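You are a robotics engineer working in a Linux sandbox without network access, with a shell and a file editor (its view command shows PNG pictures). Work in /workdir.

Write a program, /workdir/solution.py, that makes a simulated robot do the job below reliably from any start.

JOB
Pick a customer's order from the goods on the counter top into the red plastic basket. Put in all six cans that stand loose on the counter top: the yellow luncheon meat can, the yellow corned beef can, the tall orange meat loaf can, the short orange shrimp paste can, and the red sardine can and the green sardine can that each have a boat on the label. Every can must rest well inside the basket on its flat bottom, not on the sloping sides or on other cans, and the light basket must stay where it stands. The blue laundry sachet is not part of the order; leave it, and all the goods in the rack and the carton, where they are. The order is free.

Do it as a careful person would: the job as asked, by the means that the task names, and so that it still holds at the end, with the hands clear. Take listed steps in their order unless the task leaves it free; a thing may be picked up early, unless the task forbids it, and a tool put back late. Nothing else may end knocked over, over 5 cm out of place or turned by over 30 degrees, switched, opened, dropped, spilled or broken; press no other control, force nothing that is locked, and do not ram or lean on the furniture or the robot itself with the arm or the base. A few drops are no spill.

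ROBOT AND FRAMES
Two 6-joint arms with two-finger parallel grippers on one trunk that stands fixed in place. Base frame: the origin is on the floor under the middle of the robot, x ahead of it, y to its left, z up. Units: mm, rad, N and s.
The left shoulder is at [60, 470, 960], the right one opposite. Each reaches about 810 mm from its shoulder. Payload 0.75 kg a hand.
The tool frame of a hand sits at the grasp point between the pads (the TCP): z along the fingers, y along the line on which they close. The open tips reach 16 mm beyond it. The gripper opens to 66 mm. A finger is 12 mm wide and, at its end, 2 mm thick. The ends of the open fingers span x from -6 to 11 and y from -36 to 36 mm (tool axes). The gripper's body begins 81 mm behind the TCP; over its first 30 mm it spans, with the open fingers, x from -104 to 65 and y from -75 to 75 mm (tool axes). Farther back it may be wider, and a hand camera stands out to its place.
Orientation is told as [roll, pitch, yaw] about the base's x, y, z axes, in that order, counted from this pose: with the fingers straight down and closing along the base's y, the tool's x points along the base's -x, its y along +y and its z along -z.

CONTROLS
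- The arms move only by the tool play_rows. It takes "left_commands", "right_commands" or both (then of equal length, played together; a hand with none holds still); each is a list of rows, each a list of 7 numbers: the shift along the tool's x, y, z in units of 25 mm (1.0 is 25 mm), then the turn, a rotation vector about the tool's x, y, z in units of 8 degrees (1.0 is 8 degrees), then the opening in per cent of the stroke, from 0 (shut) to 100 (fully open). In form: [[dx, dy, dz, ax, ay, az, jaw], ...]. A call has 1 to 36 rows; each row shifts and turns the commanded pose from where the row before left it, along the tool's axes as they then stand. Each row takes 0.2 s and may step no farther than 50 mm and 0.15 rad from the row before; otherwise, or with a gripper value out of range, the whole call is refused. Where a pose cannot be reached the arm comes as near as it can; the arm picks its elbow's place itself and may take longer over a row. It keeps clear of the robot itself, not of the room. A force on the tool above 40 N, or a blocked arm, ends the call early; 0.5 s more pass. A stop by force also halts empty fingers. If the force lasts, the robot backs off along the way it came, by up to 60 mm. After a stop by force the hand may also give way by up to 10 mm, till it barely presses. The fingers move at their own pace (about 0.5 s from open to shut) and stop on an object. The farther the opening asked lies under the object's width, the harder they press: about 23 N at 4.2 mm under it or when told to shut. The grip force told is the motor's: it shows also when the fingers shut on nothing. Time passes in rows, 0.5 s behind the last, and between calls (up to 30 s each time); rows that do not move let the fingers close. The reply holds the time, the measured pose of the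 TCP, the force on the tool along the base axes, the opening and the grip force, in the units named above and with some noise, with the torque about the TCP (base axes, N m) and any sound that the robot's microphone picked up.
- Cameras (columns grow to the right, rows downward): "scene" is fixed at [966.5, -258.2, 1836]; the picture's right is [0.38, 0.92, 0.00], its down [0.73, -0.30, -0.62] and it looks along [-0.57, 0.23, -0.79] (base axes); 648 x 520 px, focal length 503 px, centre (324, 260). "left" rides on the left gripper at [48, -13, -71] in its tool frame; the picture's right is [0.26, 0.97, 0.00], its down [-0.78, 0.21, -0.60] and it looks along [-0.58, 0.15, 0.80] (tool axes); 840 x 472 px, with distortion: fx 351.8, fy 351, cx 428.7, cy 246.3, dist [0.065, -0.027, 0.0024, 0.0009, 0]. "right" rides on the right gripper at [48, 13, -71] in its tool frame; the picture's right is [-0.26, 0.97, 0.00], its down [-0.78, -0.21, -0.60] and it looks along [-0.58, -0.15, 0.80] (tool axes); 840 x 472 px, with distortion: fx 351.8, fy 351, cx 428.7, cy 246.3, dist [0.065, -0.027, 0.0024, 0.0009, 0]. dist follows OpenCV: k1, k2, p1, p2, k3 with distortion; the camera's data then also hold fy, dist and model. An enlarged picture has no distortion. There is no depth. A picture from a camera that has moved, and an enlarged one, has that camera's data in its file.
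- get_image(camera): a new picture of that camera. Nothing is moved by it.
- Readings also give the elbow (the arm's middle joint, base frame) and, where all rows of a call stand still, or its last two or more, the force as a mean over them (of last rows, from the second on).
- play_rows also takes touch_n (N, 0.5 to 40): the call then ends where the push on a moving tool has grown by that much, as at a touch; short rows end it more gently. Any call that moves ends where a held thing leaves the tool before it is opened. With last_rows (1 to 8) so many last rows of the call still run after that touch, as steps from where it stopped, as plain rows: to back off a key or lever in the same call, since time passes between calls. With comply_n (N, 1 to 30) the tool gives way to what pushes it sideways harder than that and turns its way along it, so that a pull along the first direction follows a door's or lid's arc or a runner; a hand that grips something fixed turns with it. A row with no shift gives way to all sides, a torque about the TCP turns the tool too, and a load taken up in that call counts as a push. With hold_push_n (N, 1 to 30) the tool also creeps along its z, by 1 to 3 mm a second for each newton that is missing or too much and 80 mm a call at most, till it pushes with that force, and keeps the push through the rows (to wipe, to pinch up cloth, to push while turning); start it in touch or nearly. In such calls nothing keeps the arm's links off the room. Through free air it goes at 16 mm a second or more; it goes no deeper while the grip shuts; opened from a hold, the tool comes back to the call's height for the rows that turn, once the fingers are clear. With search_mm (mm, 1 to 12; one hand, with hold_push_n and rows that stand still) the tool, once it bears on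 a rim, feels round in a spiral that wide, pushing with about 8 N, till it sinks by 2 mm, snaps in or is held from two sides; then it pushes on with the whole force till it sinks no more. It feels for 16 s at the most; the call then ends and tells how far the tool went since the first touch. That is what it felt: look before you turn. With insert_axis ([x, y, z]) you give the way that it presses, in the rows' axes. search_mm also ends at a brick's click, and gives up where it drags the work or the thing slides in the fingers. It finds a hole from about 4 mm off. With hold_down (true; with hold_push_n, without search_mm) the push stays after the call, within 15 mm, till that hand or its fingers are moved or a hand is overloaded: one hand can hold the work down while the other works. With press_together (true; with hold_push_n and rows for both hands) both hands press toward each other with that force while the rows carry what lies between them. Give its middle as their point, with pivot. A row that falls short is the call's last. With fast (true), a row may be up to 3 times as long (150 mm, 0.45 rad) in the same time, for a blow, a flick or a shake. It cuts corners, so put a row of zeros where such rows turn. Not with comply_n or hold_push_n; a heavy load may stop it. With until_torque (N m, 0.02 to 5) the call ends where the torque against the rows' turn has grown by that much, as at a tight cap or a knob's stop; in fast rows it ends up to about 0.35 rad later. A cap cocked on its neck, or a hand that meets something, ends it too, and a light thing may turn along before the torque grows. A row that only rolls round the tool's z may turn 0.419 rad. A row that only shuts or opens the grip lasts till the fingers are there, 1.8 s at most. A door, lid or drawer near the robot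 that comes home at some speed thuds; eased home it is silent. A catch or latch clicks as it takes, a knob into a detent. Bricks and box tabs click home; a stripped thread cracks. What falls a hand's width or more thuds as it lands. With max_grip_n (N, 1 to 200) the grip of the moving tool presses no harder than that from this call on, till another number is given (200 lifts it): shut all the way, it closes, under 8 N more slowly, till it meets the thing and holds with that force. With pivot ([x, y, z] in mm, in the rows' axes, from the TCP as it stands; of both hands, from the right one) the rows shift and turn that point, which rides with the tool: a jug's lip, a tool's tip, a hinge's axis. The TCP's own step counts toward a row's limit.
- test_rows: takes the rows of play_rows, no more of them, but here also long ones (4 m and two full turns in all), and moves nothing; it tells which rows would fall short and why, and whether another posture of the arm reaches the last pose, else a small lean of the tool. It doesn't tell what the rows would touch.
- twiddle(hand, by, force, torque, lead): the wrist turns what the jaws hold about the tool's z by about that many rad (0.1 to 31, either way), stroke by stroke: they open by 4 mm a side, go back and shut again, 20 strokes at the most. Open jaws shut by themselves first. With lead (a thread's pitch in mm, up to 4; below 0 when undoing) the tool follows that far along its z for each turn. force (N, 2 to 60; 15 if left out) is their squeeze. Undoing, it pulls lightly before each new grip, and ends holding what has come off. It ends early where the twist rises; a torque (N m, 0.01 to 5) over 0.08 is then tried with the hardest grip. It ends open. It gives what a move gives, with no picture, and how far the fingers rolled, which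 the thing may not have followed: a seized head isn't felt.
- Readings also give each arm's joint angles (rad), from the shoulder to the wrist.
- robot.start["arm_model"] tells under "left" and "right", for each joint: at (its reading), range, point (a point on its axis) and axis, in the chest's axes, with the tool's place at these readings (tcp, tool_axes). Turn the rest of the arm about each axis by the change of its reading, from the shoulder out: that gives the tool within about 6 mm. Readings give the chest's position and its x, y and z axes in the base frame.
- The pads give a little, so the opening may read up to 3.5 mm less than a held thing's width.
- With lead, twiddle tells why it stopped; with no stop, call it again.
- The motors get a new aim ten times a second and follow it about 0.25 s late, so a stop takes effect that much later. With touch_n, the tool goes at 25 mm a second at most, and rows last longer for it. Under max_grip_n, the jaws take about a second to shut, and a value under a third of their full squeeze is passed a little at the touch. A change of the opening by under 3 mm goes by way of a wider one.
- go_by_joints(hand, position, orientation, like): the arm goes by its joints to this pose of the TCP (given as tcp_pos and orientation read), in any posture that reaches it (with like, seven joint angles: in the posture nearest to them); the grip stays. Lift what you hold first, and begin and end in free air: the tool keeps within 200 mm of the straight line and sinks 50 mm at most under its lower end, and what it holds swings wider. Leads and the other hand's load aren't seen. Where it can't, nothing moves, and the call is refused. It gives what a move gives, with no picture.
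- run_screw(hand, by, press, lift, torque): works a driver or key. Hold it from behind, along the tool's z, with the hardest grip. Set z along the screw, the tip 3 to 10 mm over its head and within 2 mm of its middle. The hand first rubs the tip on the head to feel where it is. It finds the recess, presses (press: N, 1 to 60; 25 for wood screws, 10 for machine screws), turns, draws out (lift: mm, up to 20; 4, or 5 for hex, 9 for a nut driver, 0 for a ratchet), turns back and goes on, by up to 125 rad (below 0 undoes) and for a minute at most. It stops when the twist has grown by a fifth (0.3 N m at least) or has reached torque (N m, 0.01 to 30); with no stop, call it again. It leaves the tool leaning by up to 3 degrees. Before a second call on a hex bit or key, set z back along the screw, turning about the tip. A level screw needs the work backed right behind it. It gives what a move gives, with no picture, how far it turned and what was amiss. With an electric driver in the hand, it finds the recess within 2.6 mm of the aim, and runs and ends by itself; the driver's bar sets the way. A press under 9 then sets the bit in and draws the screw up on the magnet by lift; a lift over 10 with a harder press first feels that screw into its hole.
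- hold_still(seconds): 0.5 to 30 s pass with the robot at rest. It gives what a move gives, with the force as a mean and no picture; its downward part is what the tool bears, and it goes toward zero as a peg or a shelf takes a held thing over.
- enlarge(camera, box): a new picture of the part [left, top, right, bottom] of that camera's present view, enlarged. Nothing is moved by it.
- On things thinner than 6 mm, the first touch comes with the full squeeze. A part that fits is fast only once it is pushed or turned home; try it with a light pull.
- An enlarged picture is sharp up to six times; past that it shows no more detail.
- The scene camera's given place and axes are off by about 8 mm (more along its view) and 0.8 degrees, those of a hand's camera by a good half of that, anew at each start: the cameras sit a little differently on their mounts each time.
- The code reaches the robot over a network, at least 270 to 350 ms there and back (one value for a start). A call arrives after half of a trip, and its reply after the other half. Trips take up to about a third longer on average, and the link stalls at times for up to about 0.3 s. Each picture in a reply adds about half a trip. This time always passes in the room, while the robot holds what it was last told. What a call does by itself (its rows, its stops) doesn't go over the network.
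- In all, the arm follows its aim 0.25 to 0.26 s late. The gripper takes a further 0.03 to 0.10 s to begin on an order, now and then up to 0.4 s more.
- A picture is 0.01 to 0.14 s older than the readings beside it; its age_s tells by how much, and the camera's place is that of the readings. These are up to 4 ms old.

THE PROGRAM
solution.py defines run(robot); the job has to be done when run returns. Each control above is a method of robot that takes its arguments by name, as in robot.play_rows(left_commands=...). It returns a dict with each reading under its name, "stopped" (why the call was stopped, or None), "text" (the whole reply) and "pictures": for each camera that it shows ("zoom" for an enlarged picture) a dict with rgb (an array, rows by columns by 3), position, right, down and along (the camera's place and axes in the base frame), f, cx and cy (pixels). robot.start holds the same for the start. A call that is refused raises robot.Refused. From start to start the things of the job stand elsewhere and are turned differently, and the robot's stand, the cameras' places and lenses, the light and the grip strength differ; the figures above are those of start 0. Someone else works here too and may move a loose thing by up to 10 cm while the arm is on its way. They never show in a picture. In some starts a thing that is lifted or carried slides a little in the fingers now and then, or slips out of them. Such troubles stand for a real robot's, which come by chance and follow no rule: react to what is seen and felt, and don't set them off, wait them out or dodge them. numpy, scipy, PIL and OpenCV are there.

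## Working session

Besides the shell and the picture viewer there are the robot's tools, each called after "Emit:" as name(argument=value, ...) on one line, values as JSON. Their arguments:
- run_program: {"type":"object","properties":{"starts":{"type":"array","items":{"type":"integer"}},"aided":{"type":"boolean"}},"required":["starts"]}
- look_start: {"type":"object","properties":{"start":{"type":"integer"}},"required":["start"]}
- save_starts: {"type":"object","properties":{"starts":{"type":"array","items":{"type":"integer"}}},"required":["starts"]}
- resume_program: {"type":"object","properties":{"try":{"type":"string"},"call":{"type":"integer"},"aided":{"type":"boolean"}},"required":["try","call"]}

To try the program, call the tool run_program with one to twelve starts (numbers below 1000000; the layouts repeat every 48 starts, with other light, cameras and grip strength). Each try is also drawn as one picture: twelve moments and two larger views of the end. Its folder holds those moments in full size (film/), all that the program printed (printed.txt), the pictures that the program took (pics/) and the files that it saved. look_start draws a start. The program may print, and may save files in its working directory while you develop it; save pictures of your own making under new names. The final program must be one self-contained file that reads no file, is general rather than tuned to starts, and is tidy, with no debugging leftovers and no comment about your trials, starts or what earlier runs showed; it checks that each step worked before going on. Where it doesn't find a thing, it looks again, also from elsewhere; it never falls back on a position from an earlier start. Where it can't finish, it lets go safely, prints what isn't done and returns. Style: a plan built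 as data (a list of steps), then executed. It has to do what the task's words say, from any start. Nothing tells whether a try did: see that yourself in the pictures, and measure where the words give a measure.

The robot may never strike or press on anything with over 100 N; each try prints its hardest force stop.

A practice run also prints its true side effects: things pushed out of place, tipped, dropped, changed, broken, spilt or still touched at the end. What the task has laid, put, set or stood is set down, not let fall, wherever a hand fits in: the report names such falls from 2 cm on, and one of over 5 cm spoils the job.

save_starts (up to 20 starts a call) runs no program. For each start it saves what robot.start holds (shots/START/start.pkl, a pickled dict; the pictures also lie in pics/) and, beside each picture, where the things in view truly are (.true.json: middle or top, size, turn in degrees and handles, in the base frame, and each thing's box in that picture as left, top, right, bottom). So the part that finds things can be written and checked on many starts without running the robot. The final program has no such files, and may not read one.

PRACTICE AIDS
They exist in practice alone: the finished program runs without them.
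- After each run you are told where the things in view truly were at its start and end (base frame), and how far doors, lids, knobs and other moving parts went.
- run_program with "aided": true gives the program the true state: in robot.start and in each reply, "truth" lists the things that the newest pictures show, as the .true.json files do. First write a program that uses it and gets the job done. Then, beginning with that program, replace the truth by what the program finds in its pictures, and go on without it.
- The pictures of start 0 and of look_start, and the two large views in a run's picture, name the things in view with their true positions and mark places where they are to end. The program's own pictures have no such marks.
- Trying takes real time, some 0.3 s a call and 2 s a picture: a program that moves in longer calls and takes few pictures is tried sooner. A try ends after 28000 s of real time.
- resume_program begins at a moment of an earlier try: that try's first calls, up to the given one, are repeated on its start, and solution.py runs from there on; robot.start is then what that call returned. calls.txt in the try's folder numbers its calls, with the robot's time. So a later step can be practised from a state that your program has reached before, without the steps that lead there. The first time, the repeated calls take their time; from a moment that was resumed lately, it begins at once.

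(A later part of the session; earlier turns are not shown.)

```bash
cd /workdir; cat src/p3a*.py src/p3b*.py
```

```text
# ---------------------------------------------------------------- pictures

BLURS = np.array([0.6, 1.2, 2.4, 4.8, 9.6])
MAP_UNIT = np.float32(4000)         # maps are kept as whole numbers

COUNTER_RGB = (0.62, 0.55, 0.46)
COUNTER_SAMPLES = grid(np.arange(400, 700, 15), np.arange(-450, 600, 15), [COUNTER_Z])

# Least and greatest hue in degrees, least and greatest saturation, least brightness.
COLOURS = {"yellow": (33, 60, 0.56, 2, 0.25), "orange": (14, 28, 0.48, 2, 0.2), "red": (-15, 12, 0.48, 2, 0.1),
           "green": (85, 185, 0.16, 2, 0.04), "card": (24, 34, 0.42, 0.6, 0.15), "blue": (195, 235, 0.5, 2, 0.1),
           "bare": (22, 44, 0.12, 0.42, 0.2)}
GLARING_YELLOW = (50, 66, 0.3, 2, 0.45)     # where the picture is overexposed


def step(x):
    return np.clip(x + 0.5, 0, 1)


def edge_maps(rgb):
    """The slopes of a picture, with doubled angles: as they are, and compared with their surroundings."""
    slopes = 0
    for plane, weight in zip(cv2.split(cv2.cvtColor(rgb, cv2.COLOR_RGB2Lab)), (0.25, 0.375, 0.375)):
        x, y = cv2.Scharr(plane, -1, 1, 0, scale=weight), cv2.Scharr(plane, -1, 0, 1, scale=weight)
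        slopes += np.dstack([x * x - y * y, 2 * x * y])
    strength = np.sqrt(cv2.magnitude(*cv2.split(slopes))) + 1e-6
    slopes /= (strength * (cv2.GaussianBlur(strength, (0, 0), 3) * 2 + 14))[..., None]
    yield "edge", slopes
    yield "strength", strength / 1000


def colour_maps(rgb):
    hue, saturation, value = cv2.split(cv2.cvtColor(rgb, cv2.COLOR_RGB2HSV))
    hue = (hue + 60) % 360 - 60

    def within(first, last, low, high, bright):
        return (step(np.minimum(hue - first, last - hue) / 3) * step(value / bright - 1)
                * step(np.minimum(saturation - low, high - saturation) / 0.1))

    for name, limits in COLOURS.items():
        yield name, np.maximum(within(*limits), within(*GLARING_YELLOW) if name == "yellow" else 0)
    yield "dark", step((0.3 - value) / 0.3)
    yield "robot", np.float32((value < 0.42) & (saturation < 0.2))
    yield "open", np.ones_like(value)
    yield "flap", np.zeros_like(value)


def pick_out(image, pixels):
    flat = pixels.reshape(-1, pixels.shape[-1]).astype(np.complex64)
    values = np.concatenate([cv2.remap(image, part.real, part.imag, cv2.INTER_LINEAR)
                             for part in np.array_split(flat, len(flat) // 30000 + 1)])
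    return values.reshape(pixels.shape + values.shape[2:])


class View:
    """A picture with its camera, and maps of its edges and colours."""

    def __init__(self, picture):
        self.position = np.array(picture["position"], float)
        self.axes = Rotation.from_matrix([picture[k] for k in ("right", "down", "along")]).as_matrix()
        f, cx, cy = (picture[k] for k in ("f", "cx", "cy"))
        self.lens = np.array([[f, 0, cx], [0, picture.get("fy", f), cy], [0, 0, 1]])
        rgb = np.float32(picture["rgb"]) / 255
        if "dist" in picture:
            rgb = cv2.remap(rgb, *cv2.initUndistortRectifyMap(self.lens, np.array(picture["dist"], float), None, self.lens,
                                                              rgb.shape[1::-1], cv2.CV_32FC1),
                            cv2.INTER_LINEAR, borderMode=cv2.BORDER_REPLICATE)
        cv2.GaussianBlur(rgb, (0, 0), 0.7, rgb)
        rgb *= self.balance(rgb)
        self.maps = {(name, 0): np.int16(values * MAP_UNIT) for find in (edge_maps, colour_maps) for name, values in find(rgb)}

    def balance(self, rgb):
        """The gains that take out the camera's colour cast, judged by the bare counter."""
        rgb = pick_out(rgb, self.pixels(COUNTER_SAMPLES))
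        bare = rgb[(rgb.min(1) > 0.55 * rgb.max(1)) & (rgb.max(1) > 0.35) & (rgb[:, 0] > rgb[:, 2])]
        return COUNTER_RGB / np.median(bare, 0) if len(bare) > 40 else 1

    def carry(self, turn, shift):
        """Turns the camera about the origin, then shifts it."""
        self.position, self.axes = turn @ self.position + shift, self.axes @ turn.T

    def levelling(self):
        """The turn of the camera that brings the room's straight edges onto the base's axes."""
        power = (self.maps["strength", 0] * (1000 / MAP_UNIT)) ** 2
        slopes = unit(np.float32(self.maps["edge", 0])) * power[..., None]
        mean, total = (cv2.GaussianBlur(m, (0, 0), 2.5) for m in (slopes, power))
        curved = np.uint8(self.maps["robot", 0] + self.maps["red", 0] > 0.3 * MAP_UNIT)
        curved[[0, -1]] = curved[:, [0, -1]] = 1
        rows, columns = np.nonzero((length(mean) > 0.93 * total) & (power > 60)
                                   & (cv2.dilate(curved, np.ones((11, 11))) == 0))
        across = heading(np.arctan2(*mean[rows, columns].T[::-1]) / 2)
        planes = unit(np.c_[across, -dot(across, np.c_[columns, rows])] @ self.lens @ self.axes)
        vector = np.zeros(3)
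        for slack in np.radians(np.geomspace(5, 0.7, 14)):
            normals = planes @ rotation(vector).T
            nearest = np.eye(3)[abs(normals).argmin(1)]
            miss, slope = dot(normals, nearest), np.cross(normals, nearest)
            weighted = slope.T / (1 + (miss / slack) ** 2) ** 2
            vector -= np.linalg.solve(weighted @ slope + 0.1 * np.eye(3), weighted @ miss)
        return rotation(vector)

    def ignore(self, corners, mark=("open", 0)):
        """Blanks out the edges of something that is in the way, given its corners, and marks it in a map."""
        pixels = self.pixels(corners)
        hull = cv2.convexHull(np.int32(np.c_[pixels.real, pixels.imag]))
        for name, value in (("edge", 0), mark):
            cv2.fillConvexPoly(self.maps[name, 0], hull, [float(value * MAP_UNIT)] * 2)
            cv2.polylines(self.maps[name, 0], [hull], True, [float(value * MAP_UNIT)] * 2, 9)
        self.maps = {(name, blur): values for (name, blur), values in self.maps.items() if not blur}

    def scale(self, point):
        """Pixels to the millimetre at a point."""
        return self.lens[0, 0] / length(point - self.position)

    def pixels(self, points):
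        """Picture places as complex numbers, column + row j."""
        seen = (points - self.position[..., None, :]) @ np.swapaxes(self.lens @ self.axes, -1, -2)
        return (seen[..., 0] + 1j * seen[..., 1]) / np.maximum(seen[..., 2], 1e-3)

    def sample(self, name, pixels, blur):
        if (name, blur) not in self.maps:
            self.maps[name, blur] = cv2.GaussianBlur(self.maps[name, 0], (0, 0), blur)
        return pick_out(self.maps[name, blur], pixels) / MAP_UNIT

    def colour(self, name, points, blur):
        """The share of the points that show a colour."""
        return self.sample(name, self.pixels(points), blur).mean(-1)

    def edge(self, curve, blur):
        """How well a curve follows an edge: about 1 on a clear one, about 0 on bare or busy ground."""
        pixels = self.pixels(curve)
        edges = self.sample("edge", (pixels[..., 1:] + pixels[..., :-1]) / 2, blur)
        along = np.exp(2j * np.angle(np.diff(pixels)))
        return -(edges[..., 0] * along.real + edges[..., 1] * along.imag).mean(-1) * np.hypot(1, blur / 1.2)


def blur_for(doubt):
    return BLURS[abs(np.log(BLURS / (0.3 * doubt))).argmin()]


def fit(score, guess, spread, pixels_per_mm, rng, rounds=14, count=400):
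    """Climbs to the best score from about a guess; returns the figures found and their score.

    The pictures are blurred at first to match the doubt in the first figures, which are places.
    """
    mean, spread = np.array(guess, float), np.array(spread, float)
    cover, best = np.diag(spread ** 2), mean
    for _ in range(rounds):
        blur = blur_for(pixels_per_mm * np.sqrt(np.diag(cover)[:2].mean()))
        tries = np.vstack([best, rng.multivariate_normal(mean, cover, count)])
        order = np.argsort(0.01 * (((tries - guess) / spread) ** 2).sum(-1) - score(tries, blur))
        elite, best = tries[order[:count // 12]], tries[order[0]]
        mean, cover = elite.mean(0), 0.2 * cover + 0.8 * np.cov(elite.T)
    return best, float(score(best[None], BLURS[0])[0])


def best_fit(repeats, *problem, **options):
    return max((fit(*problem, **options) for _ in range(repeats)), key=lambda found: found[1])


def peaks(score, guesses, spread, pixels_per_mm, rng, count):
    """Climbs from the best few of many guesses, taking only one from each neighbourhood."""
    if not len(guesses):
        return []
    blur = blur_for(2 * spread[0] * pixels_per_mm)
    values = np.concatenate([score(part, blur) for part in np.array_split(guesses, len(guesses) // 2000 + 1)])
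    found = []
    while len(found) < count and values.max() > -np.inf:
        guess = guesses[values.argmax()]
        found.append(fit(score, guess, spread, pixels_per_mm, rng, rounds=8, count=150))
        values[length(guesses[:, :2] - guess[:2]) < 6 * spread[0]] = -np.inf
    return sorted(found, key=lambda peak: -peak[1])


class CanShape:
    """Curves on cans with these lid centres and axes, measured from the end that a camera faces."""

    def __init__(self, view, lid, axis, height):
        over = dot(view.position - lid, axis)[..., None]
        toward = view.position - lid - over * axis
        self.flipped, self.open = over < -height, (over > 0) | (over < -height)
        self.end, self.axis = lid - self.flipped * height * axis, np.where(self.flipped, -axis, axis)
        self.height, self.front = height, unit(toward)
        self.side = np.cross(self.axis, self.front)
        self.half = np.arccos(np.minimum(CAN_R / length(toward), 0.95))[..., None]
        self.end_on = np.clip((CAN_R + 18 - length(toward)) / 16, 0, 1) * self.open[..., 0]

    def points(self, angle, depth, radius=CAN_R - 0.4):
        angle, depth = np.broadcast_arrays(angle, depth)
        return (self.end[..., None, :] - depth[..., None] * self.axis[..., None, :]
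                + radius * (np.cos(angle)[..., None] * self.front[..., None, :]
                            + np.sin(angle)[..., None] * self.side[..., None, :]))

    def near_arc(self, depth):
        return self.points(self.half * np.linspace(-1, 1, 13), depth)

    def crest(self, beyond=0.0):
        """The outline of the nearer end against what lies behind it."""
        along = np.linspace(-1, 1, 19)
        angle = np.where(self.open, np.pi + (np.pi - self.half) * along, self.half * along)
        return self.points(angle, 0.5 - 0.5 * beyond, CAN_R - 0.4 + beyond)

    def flank(self, sign, beyond=0.0):
        return self.points(sign * self.half, np.linspace(4, self.height - 4, 11), CAN_R - 0.8 + beyond)

    def label(self, first=0.15, last=0.9):
        across, down = grid(np.linspace(-0.85, 0.85, 7), np.linspace(first, last, 5)).T
        return self.points(self.half * across, self.height * down)

    def face(self, radius, count=12):
        return self.points(np.linspace(0, 2 * np.pi, count), 2.0, radius)

    def along_outline(self, measure):
        """The weighted mean of some measure over the curves that show as edges. End on, only the crest does."""
        crest = measure(self.crest())
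        whole = (0.26 * crest + 0.2 * measure(self.near_arc(3.5)) + 0.14 * measure(self.near_arc(self.height - 0.5))
                 + 0.2 * measure(self.flank(-1)) + 0.2 * measure(self.flank(1)))
        return whole + self.end_on * (0.8 * crest - whole)

    def tab_sides(self):
        """The long sides of a pull tab on the nearer end, at every turn and a few heights."""
        x = np.linspace(-8, 19, 14)
        y = np.interp(x, (0, 11, 20), (8.4, 6.3, 2.3))
        turn, depth, aside = grid(np.radians(np.arange(0, 360, 5)), np.arange(0.5, 4), (-1.5, 0, 1.5)).T[..., None]
        return [self.points(turn + sign * np.arctan2(y, x), depth, np.hypot(x, y)[:, None])
                + aside[..., None] * self.side for sign in (-1, 1)]


# ---------------------------------------------------------------- finding things

GLIMPSED, SEEN, SURE = 0.38, 0.5, 0.62      # the least scores of a can
CLEAR = 0.64                                # the least clearness of an outline that leaves no doubt
MIDDLE = np.array([450, 50, RIM_Z])


@dataclass
class Sighting:
    can: Can
    score: float
    view: View
    known: Can = None               # the can of the scene that it is taken for

    def clashes(self, other):
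        """Whether the two cannot both be true."""
        a, b = (line(can.foot, can.lid, 7)[2:5] for can in (self.can, other.can))
        lids = self.view.pixels(np.array([self.can.lid, other.can.lid]))
        return (length(a[:, None, :2] - b[:, :2]).min() < 2 * CAN_R - 10 or self.known and self.known is other.known
                or self.view is other.view and abs(lids[0] - lids[1]) < 15 * self.view.scale(self.can.lid))

    def bears_out(self, other):
        """Whether this one shows the same can from elsewhere."""
        return (min(self.score, other.score) > GLIMPSED and self.can.kind == other.can.kind
                and not any(sighting.can is sighting.known for sighting in (self, other))
                and length(self.view.position - other.view.position) > 50
                and length(self.can.middle - other.can.middle) < 12 and abs(dot(self.can.axis, other.can.axis)) > 0.95)


def finger_edges(opening, reach):
    """For either finger, the ends of its outline's edges in the tool frame: (finger, edge, end, xyz)."""
    far, near, outer = np.array([[-1.7, 0, 16], [7.8, 0, 16], [7.8, 3, 16]]) + (0, opening / 2, 0)
    edges = np.array([(far, near), (far, far + np.multiply((-0.347, 0.093, -1), reach)),
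                      (outer, outer + np.multiply((0.22, 0.377, -1), reach))])
    return np.array([edges * (1, side, 1) for side in (-1, 1)])


def finger_score(view, shift, blur):
    """How well the open fingers' outline fits a view in the tool frame, if the camera sits off by a shift."""
    total = 0
    for side, edges in zip((-1, 1), finger_edges(STROKE, 30)):
        for ends, inward in zip(edges, ((0, 0, -2), (2, 0, 0), (-1.4, -1.4 * side, 0))):
            curve = line(*ends, 13) - shift[:, None]
            total += (view.edge(curve, blur) + view.colour("dark", curve + inward, blur)
                      - view.colour("dark", curve - inward, blur)) / 6
    return total


def counter_grid(spacing, *more):
    return grid(np.arange(230, 760, spacing), np.arange(-580, 780, spacing), *more)


def basket_score(view, pose, blur):
    """How well a basket's outline parts red from the rest. A fourth figure in the pose raises it."""
    rise = pose[..., 3:].sum(-1, keepdims=True)
    rings = [at_height(oval(pose[..., :3], axes, 90), z + rise) for axes, z in
             ((RIM_AXES, RIM_Z - RIM_R), (HANDLE_AXES, HANDLE_Z - RIM_R), (np.add(FLOOR_AXES, 1), COUNTER_Z + 2))]
    rim, handle, foot = (view.pixels(ring) for ring in rings)
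    outward = 1j * np.exp(1j * np.angle(np.roll(rim, -1, -1) - np.roll(rim, 1, -1)))
    depth = ((rings[0] - view.position[..., None, :]) * view.axes[..., None, 2, :]).sum(-1)
    raised = np.maximum(((handle - rim) / outward).real * (np.arange(90) >= 45), 0)
    outline = rim + outward * np.maximum(raised + RIM_R * view.lens[0, 0] / depth, ((foot - rim) / outward).real)
    inside, outside = (view.sample("red", outline + side * (1 + blur) * outward, blur) for side in (-1, 1))
    return (inside - outside).mean(-1)


def find_basket(view, height_doubt, rng):
    """The basket's pose and its seeming height over the counter, or None."""
    guesses = counter_grid(12, np.arange(0, np.pi, np.pi / 10), [0])
    guesses = guesses[view.colour("red", at_height(oval(guesses[:, :3], RIM_AXES, 12), RIM_Z), BLURS[2]) > 0.4]
    if not len(guesses):
        return None
    score, scale = partial(basket_score, view), view.scale(np.r_[guesses[0, :2], RIM_Z])
    rough, _ = peaks(score, guesses, (10, 10, 0.2, height_doubt), scale, rng, 2)[0]
    pose, value = max((fit(score, rough + (0, 0, turn, 0), (6, 6, 0.1, height_doubt), scale, rng, rounds=20)
                       for turn in (0, np.pi) * 2), key=lambda found: found[1])
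    return pose if value > 0.4 else None


def flap_score(view, corners, blur):
    """How well a flap fits the brown in a view."""
    first, second, third = (np.roll(corners, shift, -2) for shift in (1, 0, -1))
    sides, inward = line(first, second, 15), 5 * unit(third - second)[..., None, :]
    inside, outside, middle = (view.colour("card", sides + steps * inward, blur) for steps in (1, -1, 5))
    return (view.edge(sides, blur) + inside - outside + middle / 2).mean(-1)


def find_carton(views, rng):
    def score(xy, blur):
        return sum(weight * flap_score(view, corners, blur)
                   for view in views for corners, weight in zip(flap_corners(xy), (1.5, 0.5, 0.5)))

    guesses = grid(np.arange(600, 900, 8), np.arange(150, 700, 8))
    xy, value = peaks(score, guesses, (6, 6), views[0].scale(np.array([700, 300, CARTON_Z])), rng, 3)[0]
    return xy if value > 0.9 else None


def find_flap(views, carton):
    """The angle of the carton's right flap. Each view may have the carton a little off."""
    angles, places = np.arange(-0.26, 2.8, 0.02), carton + grid(*[np.arange(-6, 7, 3)] * 2)
    corners = flap_corners(places[:, None], angles[:, None])[0]
    angle = angles[sum(flap_score(view, corners, BLURS[1]).max(0) for view in views).argmax()]
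    return LAID if abs(angle - LAID) < 0.15 else angle


def find_sachet(view):
    spots = grid(np.arange(450, 800, 5), np.arange(-350, 500, 5))
    blue = view.colour("blue", at_height(oval(at_height(spots, 0), 18, 8), COUNTER_Z + 5), BLURS[2])
    return spots[blue > 0.8 * blue.max()].mean(0) if blue.max() > 0.4 else None


def label_score(view, can):
    """A bonus where a can's side has the colour of its kind and its lid has not, else a penalty.

    A part of the tall orange can looks like the short one, but the colour goes on beyond it.
    """
    shape = CanShape(view, can.lid, can.axis, can.height)
    side, lid = (view.colour(can.colour, points, BLURS[0]) for points in (shape.label(), shape.face(17)))
    beyond = view.colour("orange", shape.label(1.12, 1.4), BLURS[0]) if can.kind == "short" else 0
    return 0.5 * np.minimum(side, 0.15) + 0.4 * np.minimum(side, 0.45) - 0.4 * lid - np.minimum(beyond, 0.3) - 0.1


def can_score(view, can, blur):
    """How well a can's outline follows edges, as far as the carton's flap does not hide it."""
    shape = CanShape(view, can.lid, can.axis, can.height)
    hidden = shape.along_outline(partial(view.colour, "flap", blur=0))
    return shape.along_outline(partial(view.edge, blur=blur)) / np.maximum(1 - hidden, 0.5)


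def lid_score(view, can, blur):
    return view.edge(CanShape(view, can.lid, can.axis, can.height).face(CAN_R - 0.4, 40), blur)


def shows(view, can, colour):
    """The share of a can's place in the picture that has some colour."""
    shape = CanShape(view, can.lid, can.axis, can.height)
    return view.colour(colour, shape.face(15) if can.in_basket else shape.label(), BLURS[0])


def ends_are_right(view, lid, axis, height):
    """Whether the pull tab is at the end taken for the lid; None where neither end shows well."""
    shape = CanShape(view, lid, axis, height)
    if dot(unit(view.position - shape.end), shape.axis) < 0.3 or view.colour("open", shape.face(15), 0) < 0.9:
        return None
    has_tab = sum(view.edge(side, BLURS[0]) for side in shape.tab_sides()).max() > 0.48
    return has_tab != shape.flipped.item()


def known_cans(view, scene, kinds, rng):
    """Sightings of the scene's loose cans about where they should be."""
    for can in (can for can in scene.cans if can.kind in kinds and not can.packed):
        def at(pose):
            return replace(can, xy=pose[..., :2], lying=None if can.upright else pose[..., 2])

        pose, value = best_fit(3, lambda poses, blur: can_score(view, at(poses), blur), np.r_[can.xy, can.lying or 0],
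                               (4, 4, 0.1), view.scale(can.lid), rng, rounds=9, count=150)
        yield Sighting(at(pose), value + label_score(view, at(pose)) + 0.1, view, can)


def packed_cans(view, scene, kinds, rng):
    """Sightings of the packed cans by their lids.

    The short can has the last claim to a lid, and may be hidden unless its place shows red.
    """
    for can in (can for can in scene.cans if can.kind in kinds and can.packed):
        spots = can.xy + grid(np.arange(-60, 61, 3), np.arange(-60, 61, 3))
        for xy, value in peaks(lambda xy, blur: lid_score(view, replace(can, xy=xy), blur), spots, (3, 3),
                               view.scale(can.lid), rng, 4):
            score = value + 0.24 - 0.003 * length(xy - can.xy)
            if score > SURE:
                flat = depth_inside(scene.basket, FLOOR_AXES, xy) > CAN_R - 8
                weight = 0.1 if can.kind == "short" else 1
                yield Sighting(replace(can, xy=xy, packed=flat), SURE + weight * (score - SURE), view, can)
        if can.top < RIM_Z and shows(view, can, "open") > 0.9 and shows(view, can, "red") < 0.85:
            yield Sighting(can, SURE - 0.01, view, can)


def zones(view, scene):
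    """The places in a view where a can may be: (on the counter, False) and (in the basket, True)."""
    spots = counter_grid(4)
    spots = spots[view.sample("open", view.pixels(at_height(spots, COUNTER_Z + CAN_R)[:, None]), 0)[:, 0] > 0]
    if scene.carton is not None:
        spots = spots[(abs(spots - scene.carton) > np.add(CARTON_HALF, 15)).any(1)]
    depth = depth_inside(scene.basket, RIM_AXES, spots)
    return (spots[depth < -12], False), (spots[depth > CAN_R], True)


def standing_cans(view, scene, kinds, rng):
    for (spots, in_basket), alike in product(zones(view, scene), (kinds - {"short"}, kinds & {"short"})):
        def score(xy, blur):
            return can_score(view, Can(min(alike), xy, in_basket), blur)

        for xy, value in peaks(score, spots, (3, 3), view.scale(MIDDLE), rng, 14 - 7 * in_basket) if alike else ():
            for can in (Can(kind, xy, in_basket) for kind in sorted(alike)):
                yield Sighting(can, value + label_score(view, can), view)


def lying_cans(view, scene, kinds, rng):
    """Where no end shows, the foot is taken to be the end nearer to where the can toppled."""
    for (spots, in_basket), kind in product(zones(view, scene), sorted(kinds)):
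        def score(poses, blur):
            can = Can(kind, poses[:, :2], in_basket, poses[:, 2])
            return can_score(view, can, blur) + label_score(view, can)

        if len(spots):
            middles = at_height(oval(spots, 20, 8), COUNTER_Z + CAN_R)
            spots = spots[view.colour(Can(kind, spots).colour, middles, BLURS[2]) > 0.15]
        guesses = np.vstack([at_height(spots, turn) for turn in np.arange(0, np.pi, np.pi / 14)])
        for pose, value in peaks(score, guesses, (3, 3, 0.12), view.scale(MIDDLE), rng, 6):
            can = Can(kind, pose[:2], in_basket, pose[2])
            right = ends_are_right(view, can.lid, can.axis, can.height)
            can.ends_known = right is not None
            if right is None:
                ways = [can.xy - old.xy for old in scene.cans if old.kind == kind and not old.packed]
                right = dot(min(ways, key=length, default=0), heading(can.lying)) >= 0
            can.lying += 0 if right else np.pi
            yield Sighting(can, value - 0.08, view)


def choose(sightings, least):
    """The best sightings that do not clash and that the order has room for."""
    chosen = []
    for new in sorted(sightings, key=lambda sighting: -sighting.score):
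        if (new.score > least and new.can.kind in lacking(old.can for old in chosen)
                and not any(new.clashes(old) for old in chosen)):
            chosen.append(new)
    return chosen


def pinpoint(view, can, lid, axis, doubt, sway, rng):
    """The lid and the axis of a can close by, from a guess at both, and the clearness of its outline.

    A seam or the rim's inner edge can pass for the outline, so what lies just beyond it counts too.
    """
    guess, spread, scale = np.r_[lid, axis], np.r_[doubt, sway], view.scale(lid)

    def score(tries, blur):
        shape = CanShape(view, tries[:, :3], unit(tries[:, 3:]), can.height)
        beyond = sum(view.colour(can.colour, shape.flank(sign, 1.5 + blur / scale), blur) for sign in (-1, 1))
        beyond += view.edge(shape.crest(1.2), BLURS[0]) * (blur < scale / 2)
        return (shape.along_outline(partial(view.edge, blur=blur)) - 0.1 * beyond
                - 0.012 * (((tries - guess) / spread) ** 2).sum(-1))

    fine = np.minimum(spread, np.repeat((2.0, 0.06), 3))
    rough = peaks(score, guess + spread * rng.normal(size=(5000, 6)), fine, scale, rng, 4)[0][0]
    best, _ = best_fit(3, score, rough, fine, scale, rng, rounds=10, count=250)
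    shape = CanShape(view, best[:3], unit(best[3:]), can.height)
    edges, shown = (shape.along_outline(partial(measure, blur=BLURS[0]))
                    for measure in (view.edge, partial(view.colour, "open")))
    return best[:3], unit(best[3:]), edges / max(shown, 0.5)
```

```bash
cd /workdir; cat src/p3c*.py src/p4*.py
```

```text
class Eyes:
    """Takes the pictures, and keeps what is known of how the cameras truly sit."""

    def __init__(self, robot, rng):
        self.robot, self.rng = robot, rng
        self.shift = np.zeros(3)                                # of the scene camera
        self.drift = {hand: np.zeros(3) for hand in HANDS}      # from surveyed places to an arm's readings
        self.mounts = {}
        for hand in HANDS:
            view = View(robot.start["pictures"][hand])
            tcp, axes = read_pose(robot.start, hand)
            view.carry(axes.T, -tcp @ axes)
            shift, _ = best_fit(3, partial(finger_score, view), np.zeros(3), (6, 6, 6), 3.5, rng)
            self.mounts[hand] = view.position + shift, view.axes

    def scene_view(self, sharp=True):
        """The scene camera's view; a sharp one is put together from its enlarged quarters."""
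        picture = self.robot.get_image(camera="scene")["pictures"]["scene"]
        if sharp:
            whole = np.float32(picture["rgb"])
            high, wide = whole.shape[0] // 2, whole.shape[1] // 2
            rgb = np.zeros((4 * high, 4 * wide, 3), np.float32)
            for top, left in product((high, 0), (wide, 0)):
                picture = self.robot.enlarge(camera="scene", box=[left, top, left + wide, top + high])["pictures"]["zoom"]
                part = np.float32(picture["rgb"])
                gain = np.median((whole[top:top + high, left:left + wide] + 1) / (part[::2, ::2] + 1))
                rgb[2 * top:2 * (top + high), 2 * left:2 * (left + wide)] = part * gain
            picture = {**picture, "rgb": rgb}
        view = View(picture)
        view.position += self.shift
        return view

    def hand_view(self, arm):
        """A hand camera's view, placed by the arm's readings, with the fingers blanked out."""
        view = View(self.robot.get_image(camera=arm.hand)["pictures"][arm.hand])
        view.position, view.axes = self.mounts[arm.hand]
        for finger in finger_edges(arm.read("grip_width"), 62):
            view.ignore(finger.reshape(-1, 3))
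        view.carry(arm.axes, arm.tcp)
        return view

    def level_view(self, arm):
        """A hand's view from high up, levelled by the room's edges, and the turn that this took."""
        view, wrist = self.hand_view(arm), arm.tcp - HAND * arm.axes[:, 2]
        turn = view.levelling()
        view.carry(turn, wrist - turn @ wrist - self.drift[arm.hand])
        return view, turn

    def calibrate(self, arm, basket):
        """From a look at the basket, learns how far a hand is from where its readings put it."""
        view, turn = self.level_view(arm)
        pose, value = best_fit(3, partial(basket_score, view), np.r_[basket, 0], (9, 9, 0.05, 6),
                               view.scale(at_height(basket[:2], RIM_Z)), self.rng, rounds=18)
        if value < 0.35:
            raise NotThere(f"the {arm.hand} hand does not see the basket")
        arm.offsets += np.linalg.solve(wrist_axes(arm.hand, arm.tcp, arm.axes).T, Rotation.from_matrix(turn).as_rotvec())
        self.drift[arm.hand] += at_height(pose[:2] - basket[:2], 0)
        view.position -= np.r_[pose[:2] - basket[:2], pose[3]]
        return view

    def follow_basket(self, view, scene, slack):
        """The scene with the basket, and what it holds, where a view shows it to be more than `slack` off."""
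        pose = find_basket(view, 0.5, self.rng)
        if pose is None:
            return scene
        turn = wrap(2 * (pose[2] - scene.basket[2])) / 2
        if length(pose[:2] - scene.basket[:2]) + 20 * abs(turn) < slack:
            return scene
        cans = [replace(can, xy=pose[:2] + turned(can.xy - scene.basket[:2], turn)) if can.in_basket else can
                for can in scene.cans]
        return replace(scene, basket=pose[:3], cans=cans)

    def check_unmoved(self, scene, sharp=False):
        view = self.scene_view(sharp)
        if self.follow_basket(view, scene, 5 if sharp else 14) is not scene:
            raise Trouble("the basket has been moved")
        for can in scene.cans:
            if not can.in_basket and shows(view, can, "bare") > 0.75:
                raise Trouble(f"the {can.kind} can has been moved")

    def locate(self, arm, can, lid, axis, doubt, least=0.36):
        """The lid and the axis of a can before an open hand. A can found to lie the other way is marked so."""
        view, sway = self.hand_view(arm), (0.03, 0.03, 0.001) if can.upright else (0.07, 0.07, 0.02)
        finds = [pinpoint(view, can, lid, axis, (doubt, doubt, 4), sway, self.rng)]
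        if finds[0][2] < 0.55:
            finds.append(pinpoint(view, can, lid, axis, (14, 14, 6), sway, self.rng))
        lid, axis, clearness = max(finds, key=lambda found: found[2])
        if clearness < least:
            raise NotThere(f"the {arm.hand} hand does not see the {can.kind} can")
        if not can.upright and not can.ends_known:
            right = ends_are_right(view, lid, axis, can.height)
            can.ends_known = right is not None
            if can.ends_known and not right:
                can.lying += np.pi
                raise Trouble(f"the {can.kind} can lies the other way round")
        return lid, axis

    def follow_load(self, arm, can):
        """Brings the held can's pose in the fingers up to date, where it is clearly seen to have slid or turned."""
        view, axis = self.hand_view(arm), arm.axes @ arm.load_axis
        held = arm.place + can.height * axis
        lid, seen, clearness = pinpoint(view, can, held, axis, (2.5, 2.5, 9), 0.04 - 0.03 * abs(axis), self.rng)
        slide = (lid - can.height * seen - arm.place)[2]
        if clearness > CLEAR and abs(slide) > 3.5:
            arm.bear(arm.place + slide * UP, axis if axis[2] > 0.7 else seen)
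        elif clearness < 0.5:
            turns = rotation(np.linspace(-0.5, 0.5, 5)[:, None] * arm.axes[:, 1])
            finds = [pinpoint(view, can, arm.tcp + turn @ (held - arm.tcp), turn @ axis, (5, 5, 18),
                              0.08 - 0.05 * abs(axis), self.rng) for turn in turns]
            lid, seen, clearness = max(finds, key=lambda found: found[2])
            if clearness > CLEAR:
                arm.bear(lid - can.height * seen, seen)


# ---------------------------------------------------------------- moving

def read_pose(reading, hand):
    turn = Rotation.from_euler("xyz", reading[f"{hand}_orientation"]).as_matrix()
    return np.array(reading[f"{hand}_tcp_pos"], float), turn @ tool_axes(0, 0)


class Arm:
    """Steers a point that rides with the tool: the TCP, or the foot of a held can.

    `pose` is the TCP and the tool angles last aimed at; `wish` holds those angles as they were
    asked for, before any leaning out for reach.
    """

    def __init__(self, robot, hand):
        self.robot, self.hand, self.reading = robot, hand, robot.start
        self.offsets = np.zeros(3)      # how far the wrist joints truly stand from their readings
        self.point, self.load_axis = np.zeros(3), np.zeros(3)
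        self.opening = STROKE
        self.start_afresh()

    def read(self, name):
        return np.array(self.reading[f"{self.hand}_{name}"], float)

    @property
    def tcp(self):
        return flexed(self.hand, *read_pose(self.reading, self.hand), self.offsets)[0]

    @property
    def axes(self):
        return flexed(self.hand, *read_pose(self.reading, self.hand), self.offsets)[1]

    @property
    def place(self):
        """Where the steered point is, by the readings."""
        return self.tcp + self.axes @ self.point

    @property
    def aim(self):
        """Where the steered point is meant to be."""
        return self.pose[0] + tool_axes(*self.pose[1]) @ self.point

    @property
    def span(self):
        return length(posture(self.hand, *read_pose(self.reading, self.hand))[1])

    def holds(self):
        return self.opening == 0 and 2 * CAN_R - 8 < self.read("grip_width") < 2 * CAN_R + 4

    def bear(self, foot, axis):
        """From now on steers the foot of a can, which the fingers keep midway between them."""
        self.point, self.load_axis = (foot - self.tcp) @ self.axes * (1, 0, 1), unit(axis @ self.axes * (1, 0, 1))

    def clear_z(self, angles):
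        """The height of the steered point at which the hand and its load pass over everything."""
        axes = tool_axes(*angles)
        lowest = ((hand_points(STROKE, 9.0) - self.point) @ axes[2]).min() - 10
        return HOVER_Z + max(-lowest, CAN_R * length((axes @ self.load_axis)[:2]))

    def unwound(self, angles, place):
        ahead = bearing(self.hand, place)
        return np.r_[ahead + wrap(angles[0] - ahead), angles[1:]]

    def start_afresh(self):
        """Sets the command to the pose that is read, so that later rows start from a known one."""
        self.command, self.wish = read_pose(self.reading, self.hand), self.unwound(tool_angles(self.axes), self.tcp)
        self.pose, self.bends, self.lag = (self.tcp, self.wish), self.hinges(*self.command)[0], np.zeros(2)
        with suppress(self.robot.Refused):
            self.reading = self.robot.go_by_joints(
                hand=self.hand, position=self.command[0].tolist(), orientation=self.read("orientation").tolist(),
                like=self.read("joint angles").tolist())

    def hinges(self, tcp, axes):
        """The angles of shoulder and elbow in a pose, the elbow's place and the axis of both."""
        elbow, wrist, side = posture(self.hand, tcp, axes)
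        upper, fore = (np.arctan2(dot(np.cross(UP, link), side), link[2]) for link in (elbow, wrist - elbow))
        return np.array([upper, (fore - upper) % (2 * np.pi)]), SHOULDER[self.hand] + elbow, side

    def leaning_out(self, place, angles):
        """The pose that has the point at a place, leaning out no more than the reach needs."""
        yaw, tilt, roll = angles
        tilts = tilt + np.radians(np.arange(0, 25, 0.25)) * np.sign(np.cos(yaw - bearing(self.hand, place)) + tilt)
        axes = tool_axes(yaw, tilts, roll)
        tcps = place - axes @ self.point
        wrists = posture(self.hand, tcps, axes)[1]
        best = np.maximum(length(wrists), REACH).argmin()
        excess = max(length(wrists[best]) - REACH - 4, 0)
        return tcps[best] - excess * unit(wrists[best]), np.array([yaw, tilts[best], roll])

    def path(self, place, angles, speed):
        """Poses on the way to a place, one for each row. A long way is an arc round the shoulder."""
        shoulder, start = SHOULDER[self.hand][:2], self.aim
        polar = [(length(end[:2] - shoulder), bearing(self.hand, end), end[2]) for end in (start, place)]
        far = length(np.subtract(*polar) * (1, max(polar)[0], 1))
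        share = np.linspace(0, 1, int(max(far / (0.2 * speed), length(angles - self.wish) / 0.09)) + 2)[1:, None]
        share -= 0.5 * np.sin(2 * np.pi * share) / (2 * np.pi)
        out, way, z = (polar[0] + share * np.subtract(polar[1], polar[0])).T
        places = at_height(shoulder + out[:, None] * heading(way), z) if far > 130 else start + share * (place - start)
        return [self.leaning_out(*pose) for pose in zip(places, self.wish + share * (angles - self.wish))]

    def leading(self, tcp, angles):
        """The command for a pose. Shoulder and elbow trail theirs, by more when they lift."""
        tcp, axes = flexed(self.hand, tcp, tool_axes(*angles), -self.offsets)
        bends, elbow, side = self.hinges(tcp, axes)
        reach = length(tcp[:2] - SHOULDER[self.hand][:2]) / 1000
        least = np.array([0.003, 0.0]) + self.holds() * reach * np.array([0.012, 0.006])
        most = least + (0.007 + 0.06 * reach, 0.014)
        self.bends, self.lag = bends, np.clip(self.lag - 10 * (bends - self.bends), least, most)
        for centre, lag in ((elbow, self.lag[1]), (SHOULDER[self.hand], self.lag[0])):
            lift = rotation(-lag * side)
            tcp, axes = centre + lift @ (tcp - centre), lift @ axes
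        return tcp, axes

    def rows_to(self, pose):
        (tcp, axes), self.command, self.pose = self.command, self.leading(*pose), pose
        shift, turn = self.command[0] - tcp, Rotation.from_matrix(axes.T @ self.command[1]).as_rotvec()
        parts = int(max(length(shift) / 48, length(turn) / 0.145)) + 1
        return [np.r_[(axes @ rotation(turn * k / parts)).T @ shift / parts / 25, turn / parts / np.radians(8),
                      100 * self.opening / STROKE].tolist() for k in range(parts)]

    def play(self, poses):
        """Plays the poses as rows; returns why the arm stopped early, or None."""
        rows = [row for pose in poses for row in self.rows_to(pose)]
        for first in range(0, len(rows), 36):
            try:
                self.reading = self.robot.play_rows(**{f"{self.hand}_commands": rows[first:first + 36]})
                stopped = self.reading["stopped"] or next((key for key in self.reading if "out of reach" in key), None)
            except self.robot.Refused as refusal:
                stopped = str(refusal)
            if stopped:
                self.start_afresh()
                return stopped
        return None

    def grip(self, opening):
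        self.opening, self.point, self.load_axis = opening, np.zeros(3), np.zeros(3)
        if self.play([self.pose] * 2):
            self.play([self.pose] * 2)

    def go(self, place, angles=None, speed=150):
        """Moves the steered point. At full stretch friction alone can stop the arm, so there it goes on."""
        angles = self.wish if angles is None else self.unwound(angles, place)
        holding, nearest, patience = self.holds(), np.inf, 3
        while patience:
            poses, self.wish = self.path(place, angles, speed), angles
            stopped = self.play(poses)
            if holding and not self.holds():
                raise Trouble("the can slipped out of the fingers")
            gap = length(place - self.place) + 100 * length(angles - self.wish)
            if not stopped or gap < 10:
                self.wish = angles
                return
            patience = patience - (gap > nearest - 8) if self.span > REACH - 25 else 0
            nearest, speed = min(nearest, gap), min(speed, 60)
        raise Stopped(f"the {self.hand} arm was stopped: {stopped}")

    def creep(self, place, angles=None, speed=45):
        """A short move near things, aimed off by what the arm missed last time."""
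        self.go(place + np.clip(self.aim - self.place, -5, 5), angles, speed)

    def rise(self, z):
        """Straight up, till the readings show that height."""
        for _ in range(3):
            if self.place[2] < z - 6:
                self.go(self.aim + UP * (z - self.place[2]), speed=90)

    def sink(self, place, speed=45):
        """Down to a place; tells whether it got there. Friction yields to a second push, a solid thing does not."""
        with suppress(Stopped):
            self.creep(place, speed=speed)
            for _ in range(3):
                height = self.place[2]
                if height > place[2] + 16:
                    self.go(self.aim - 12 * UP, speed=25)
                if self.place[2] > height - 4:
                    break
        return self.place[2] < place[2] + 19

    def overlook(self, point, z):
        """Holds the open hand at a height, with a point in the clear part of its camera's picture."""
        yaw, tilts = bearing(self.hand, point), np.arange(-0.3, 0.9, 0.02)
        axes = tool_axes(yaw, tilts)
        camera = axes @ CAMERA
        back = (z + camera[:, 2] - point[2]) * np.tan(tilts + 0.42)
        tcps = at_height(point[:2] - back[:, None] * heading(yaw) - camera[:, :2], z)
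        cramped = dot(tcps[:, :2] - SHOULDER[self.hand][:2], heading(yaw)) < 215
        best = (abs(tilts - 0.3) + np.maximum(stretch(self.hand, tcps, axes) - REACH + 25, 0) + 100 * cramped).argmin()
        self.go(tcps[best], np.array([yaw, tilts[best], 0]), speed=220)

    def park(self):
        """Up and aside, over the robot's own base and out of the scene camera's way."""
        yaw = -1.45 if self.hand == "left" else 1.45
        persist(self.rise, self.clear_z(self.wish) + 25)
        persist(self.go, np.r_[SHOULDER[self.hand][:2] + 215 * heading(yaw), PARK_Z], np.array([yaw, 0.1, 0]), 220)
        self.start_afresh()
```

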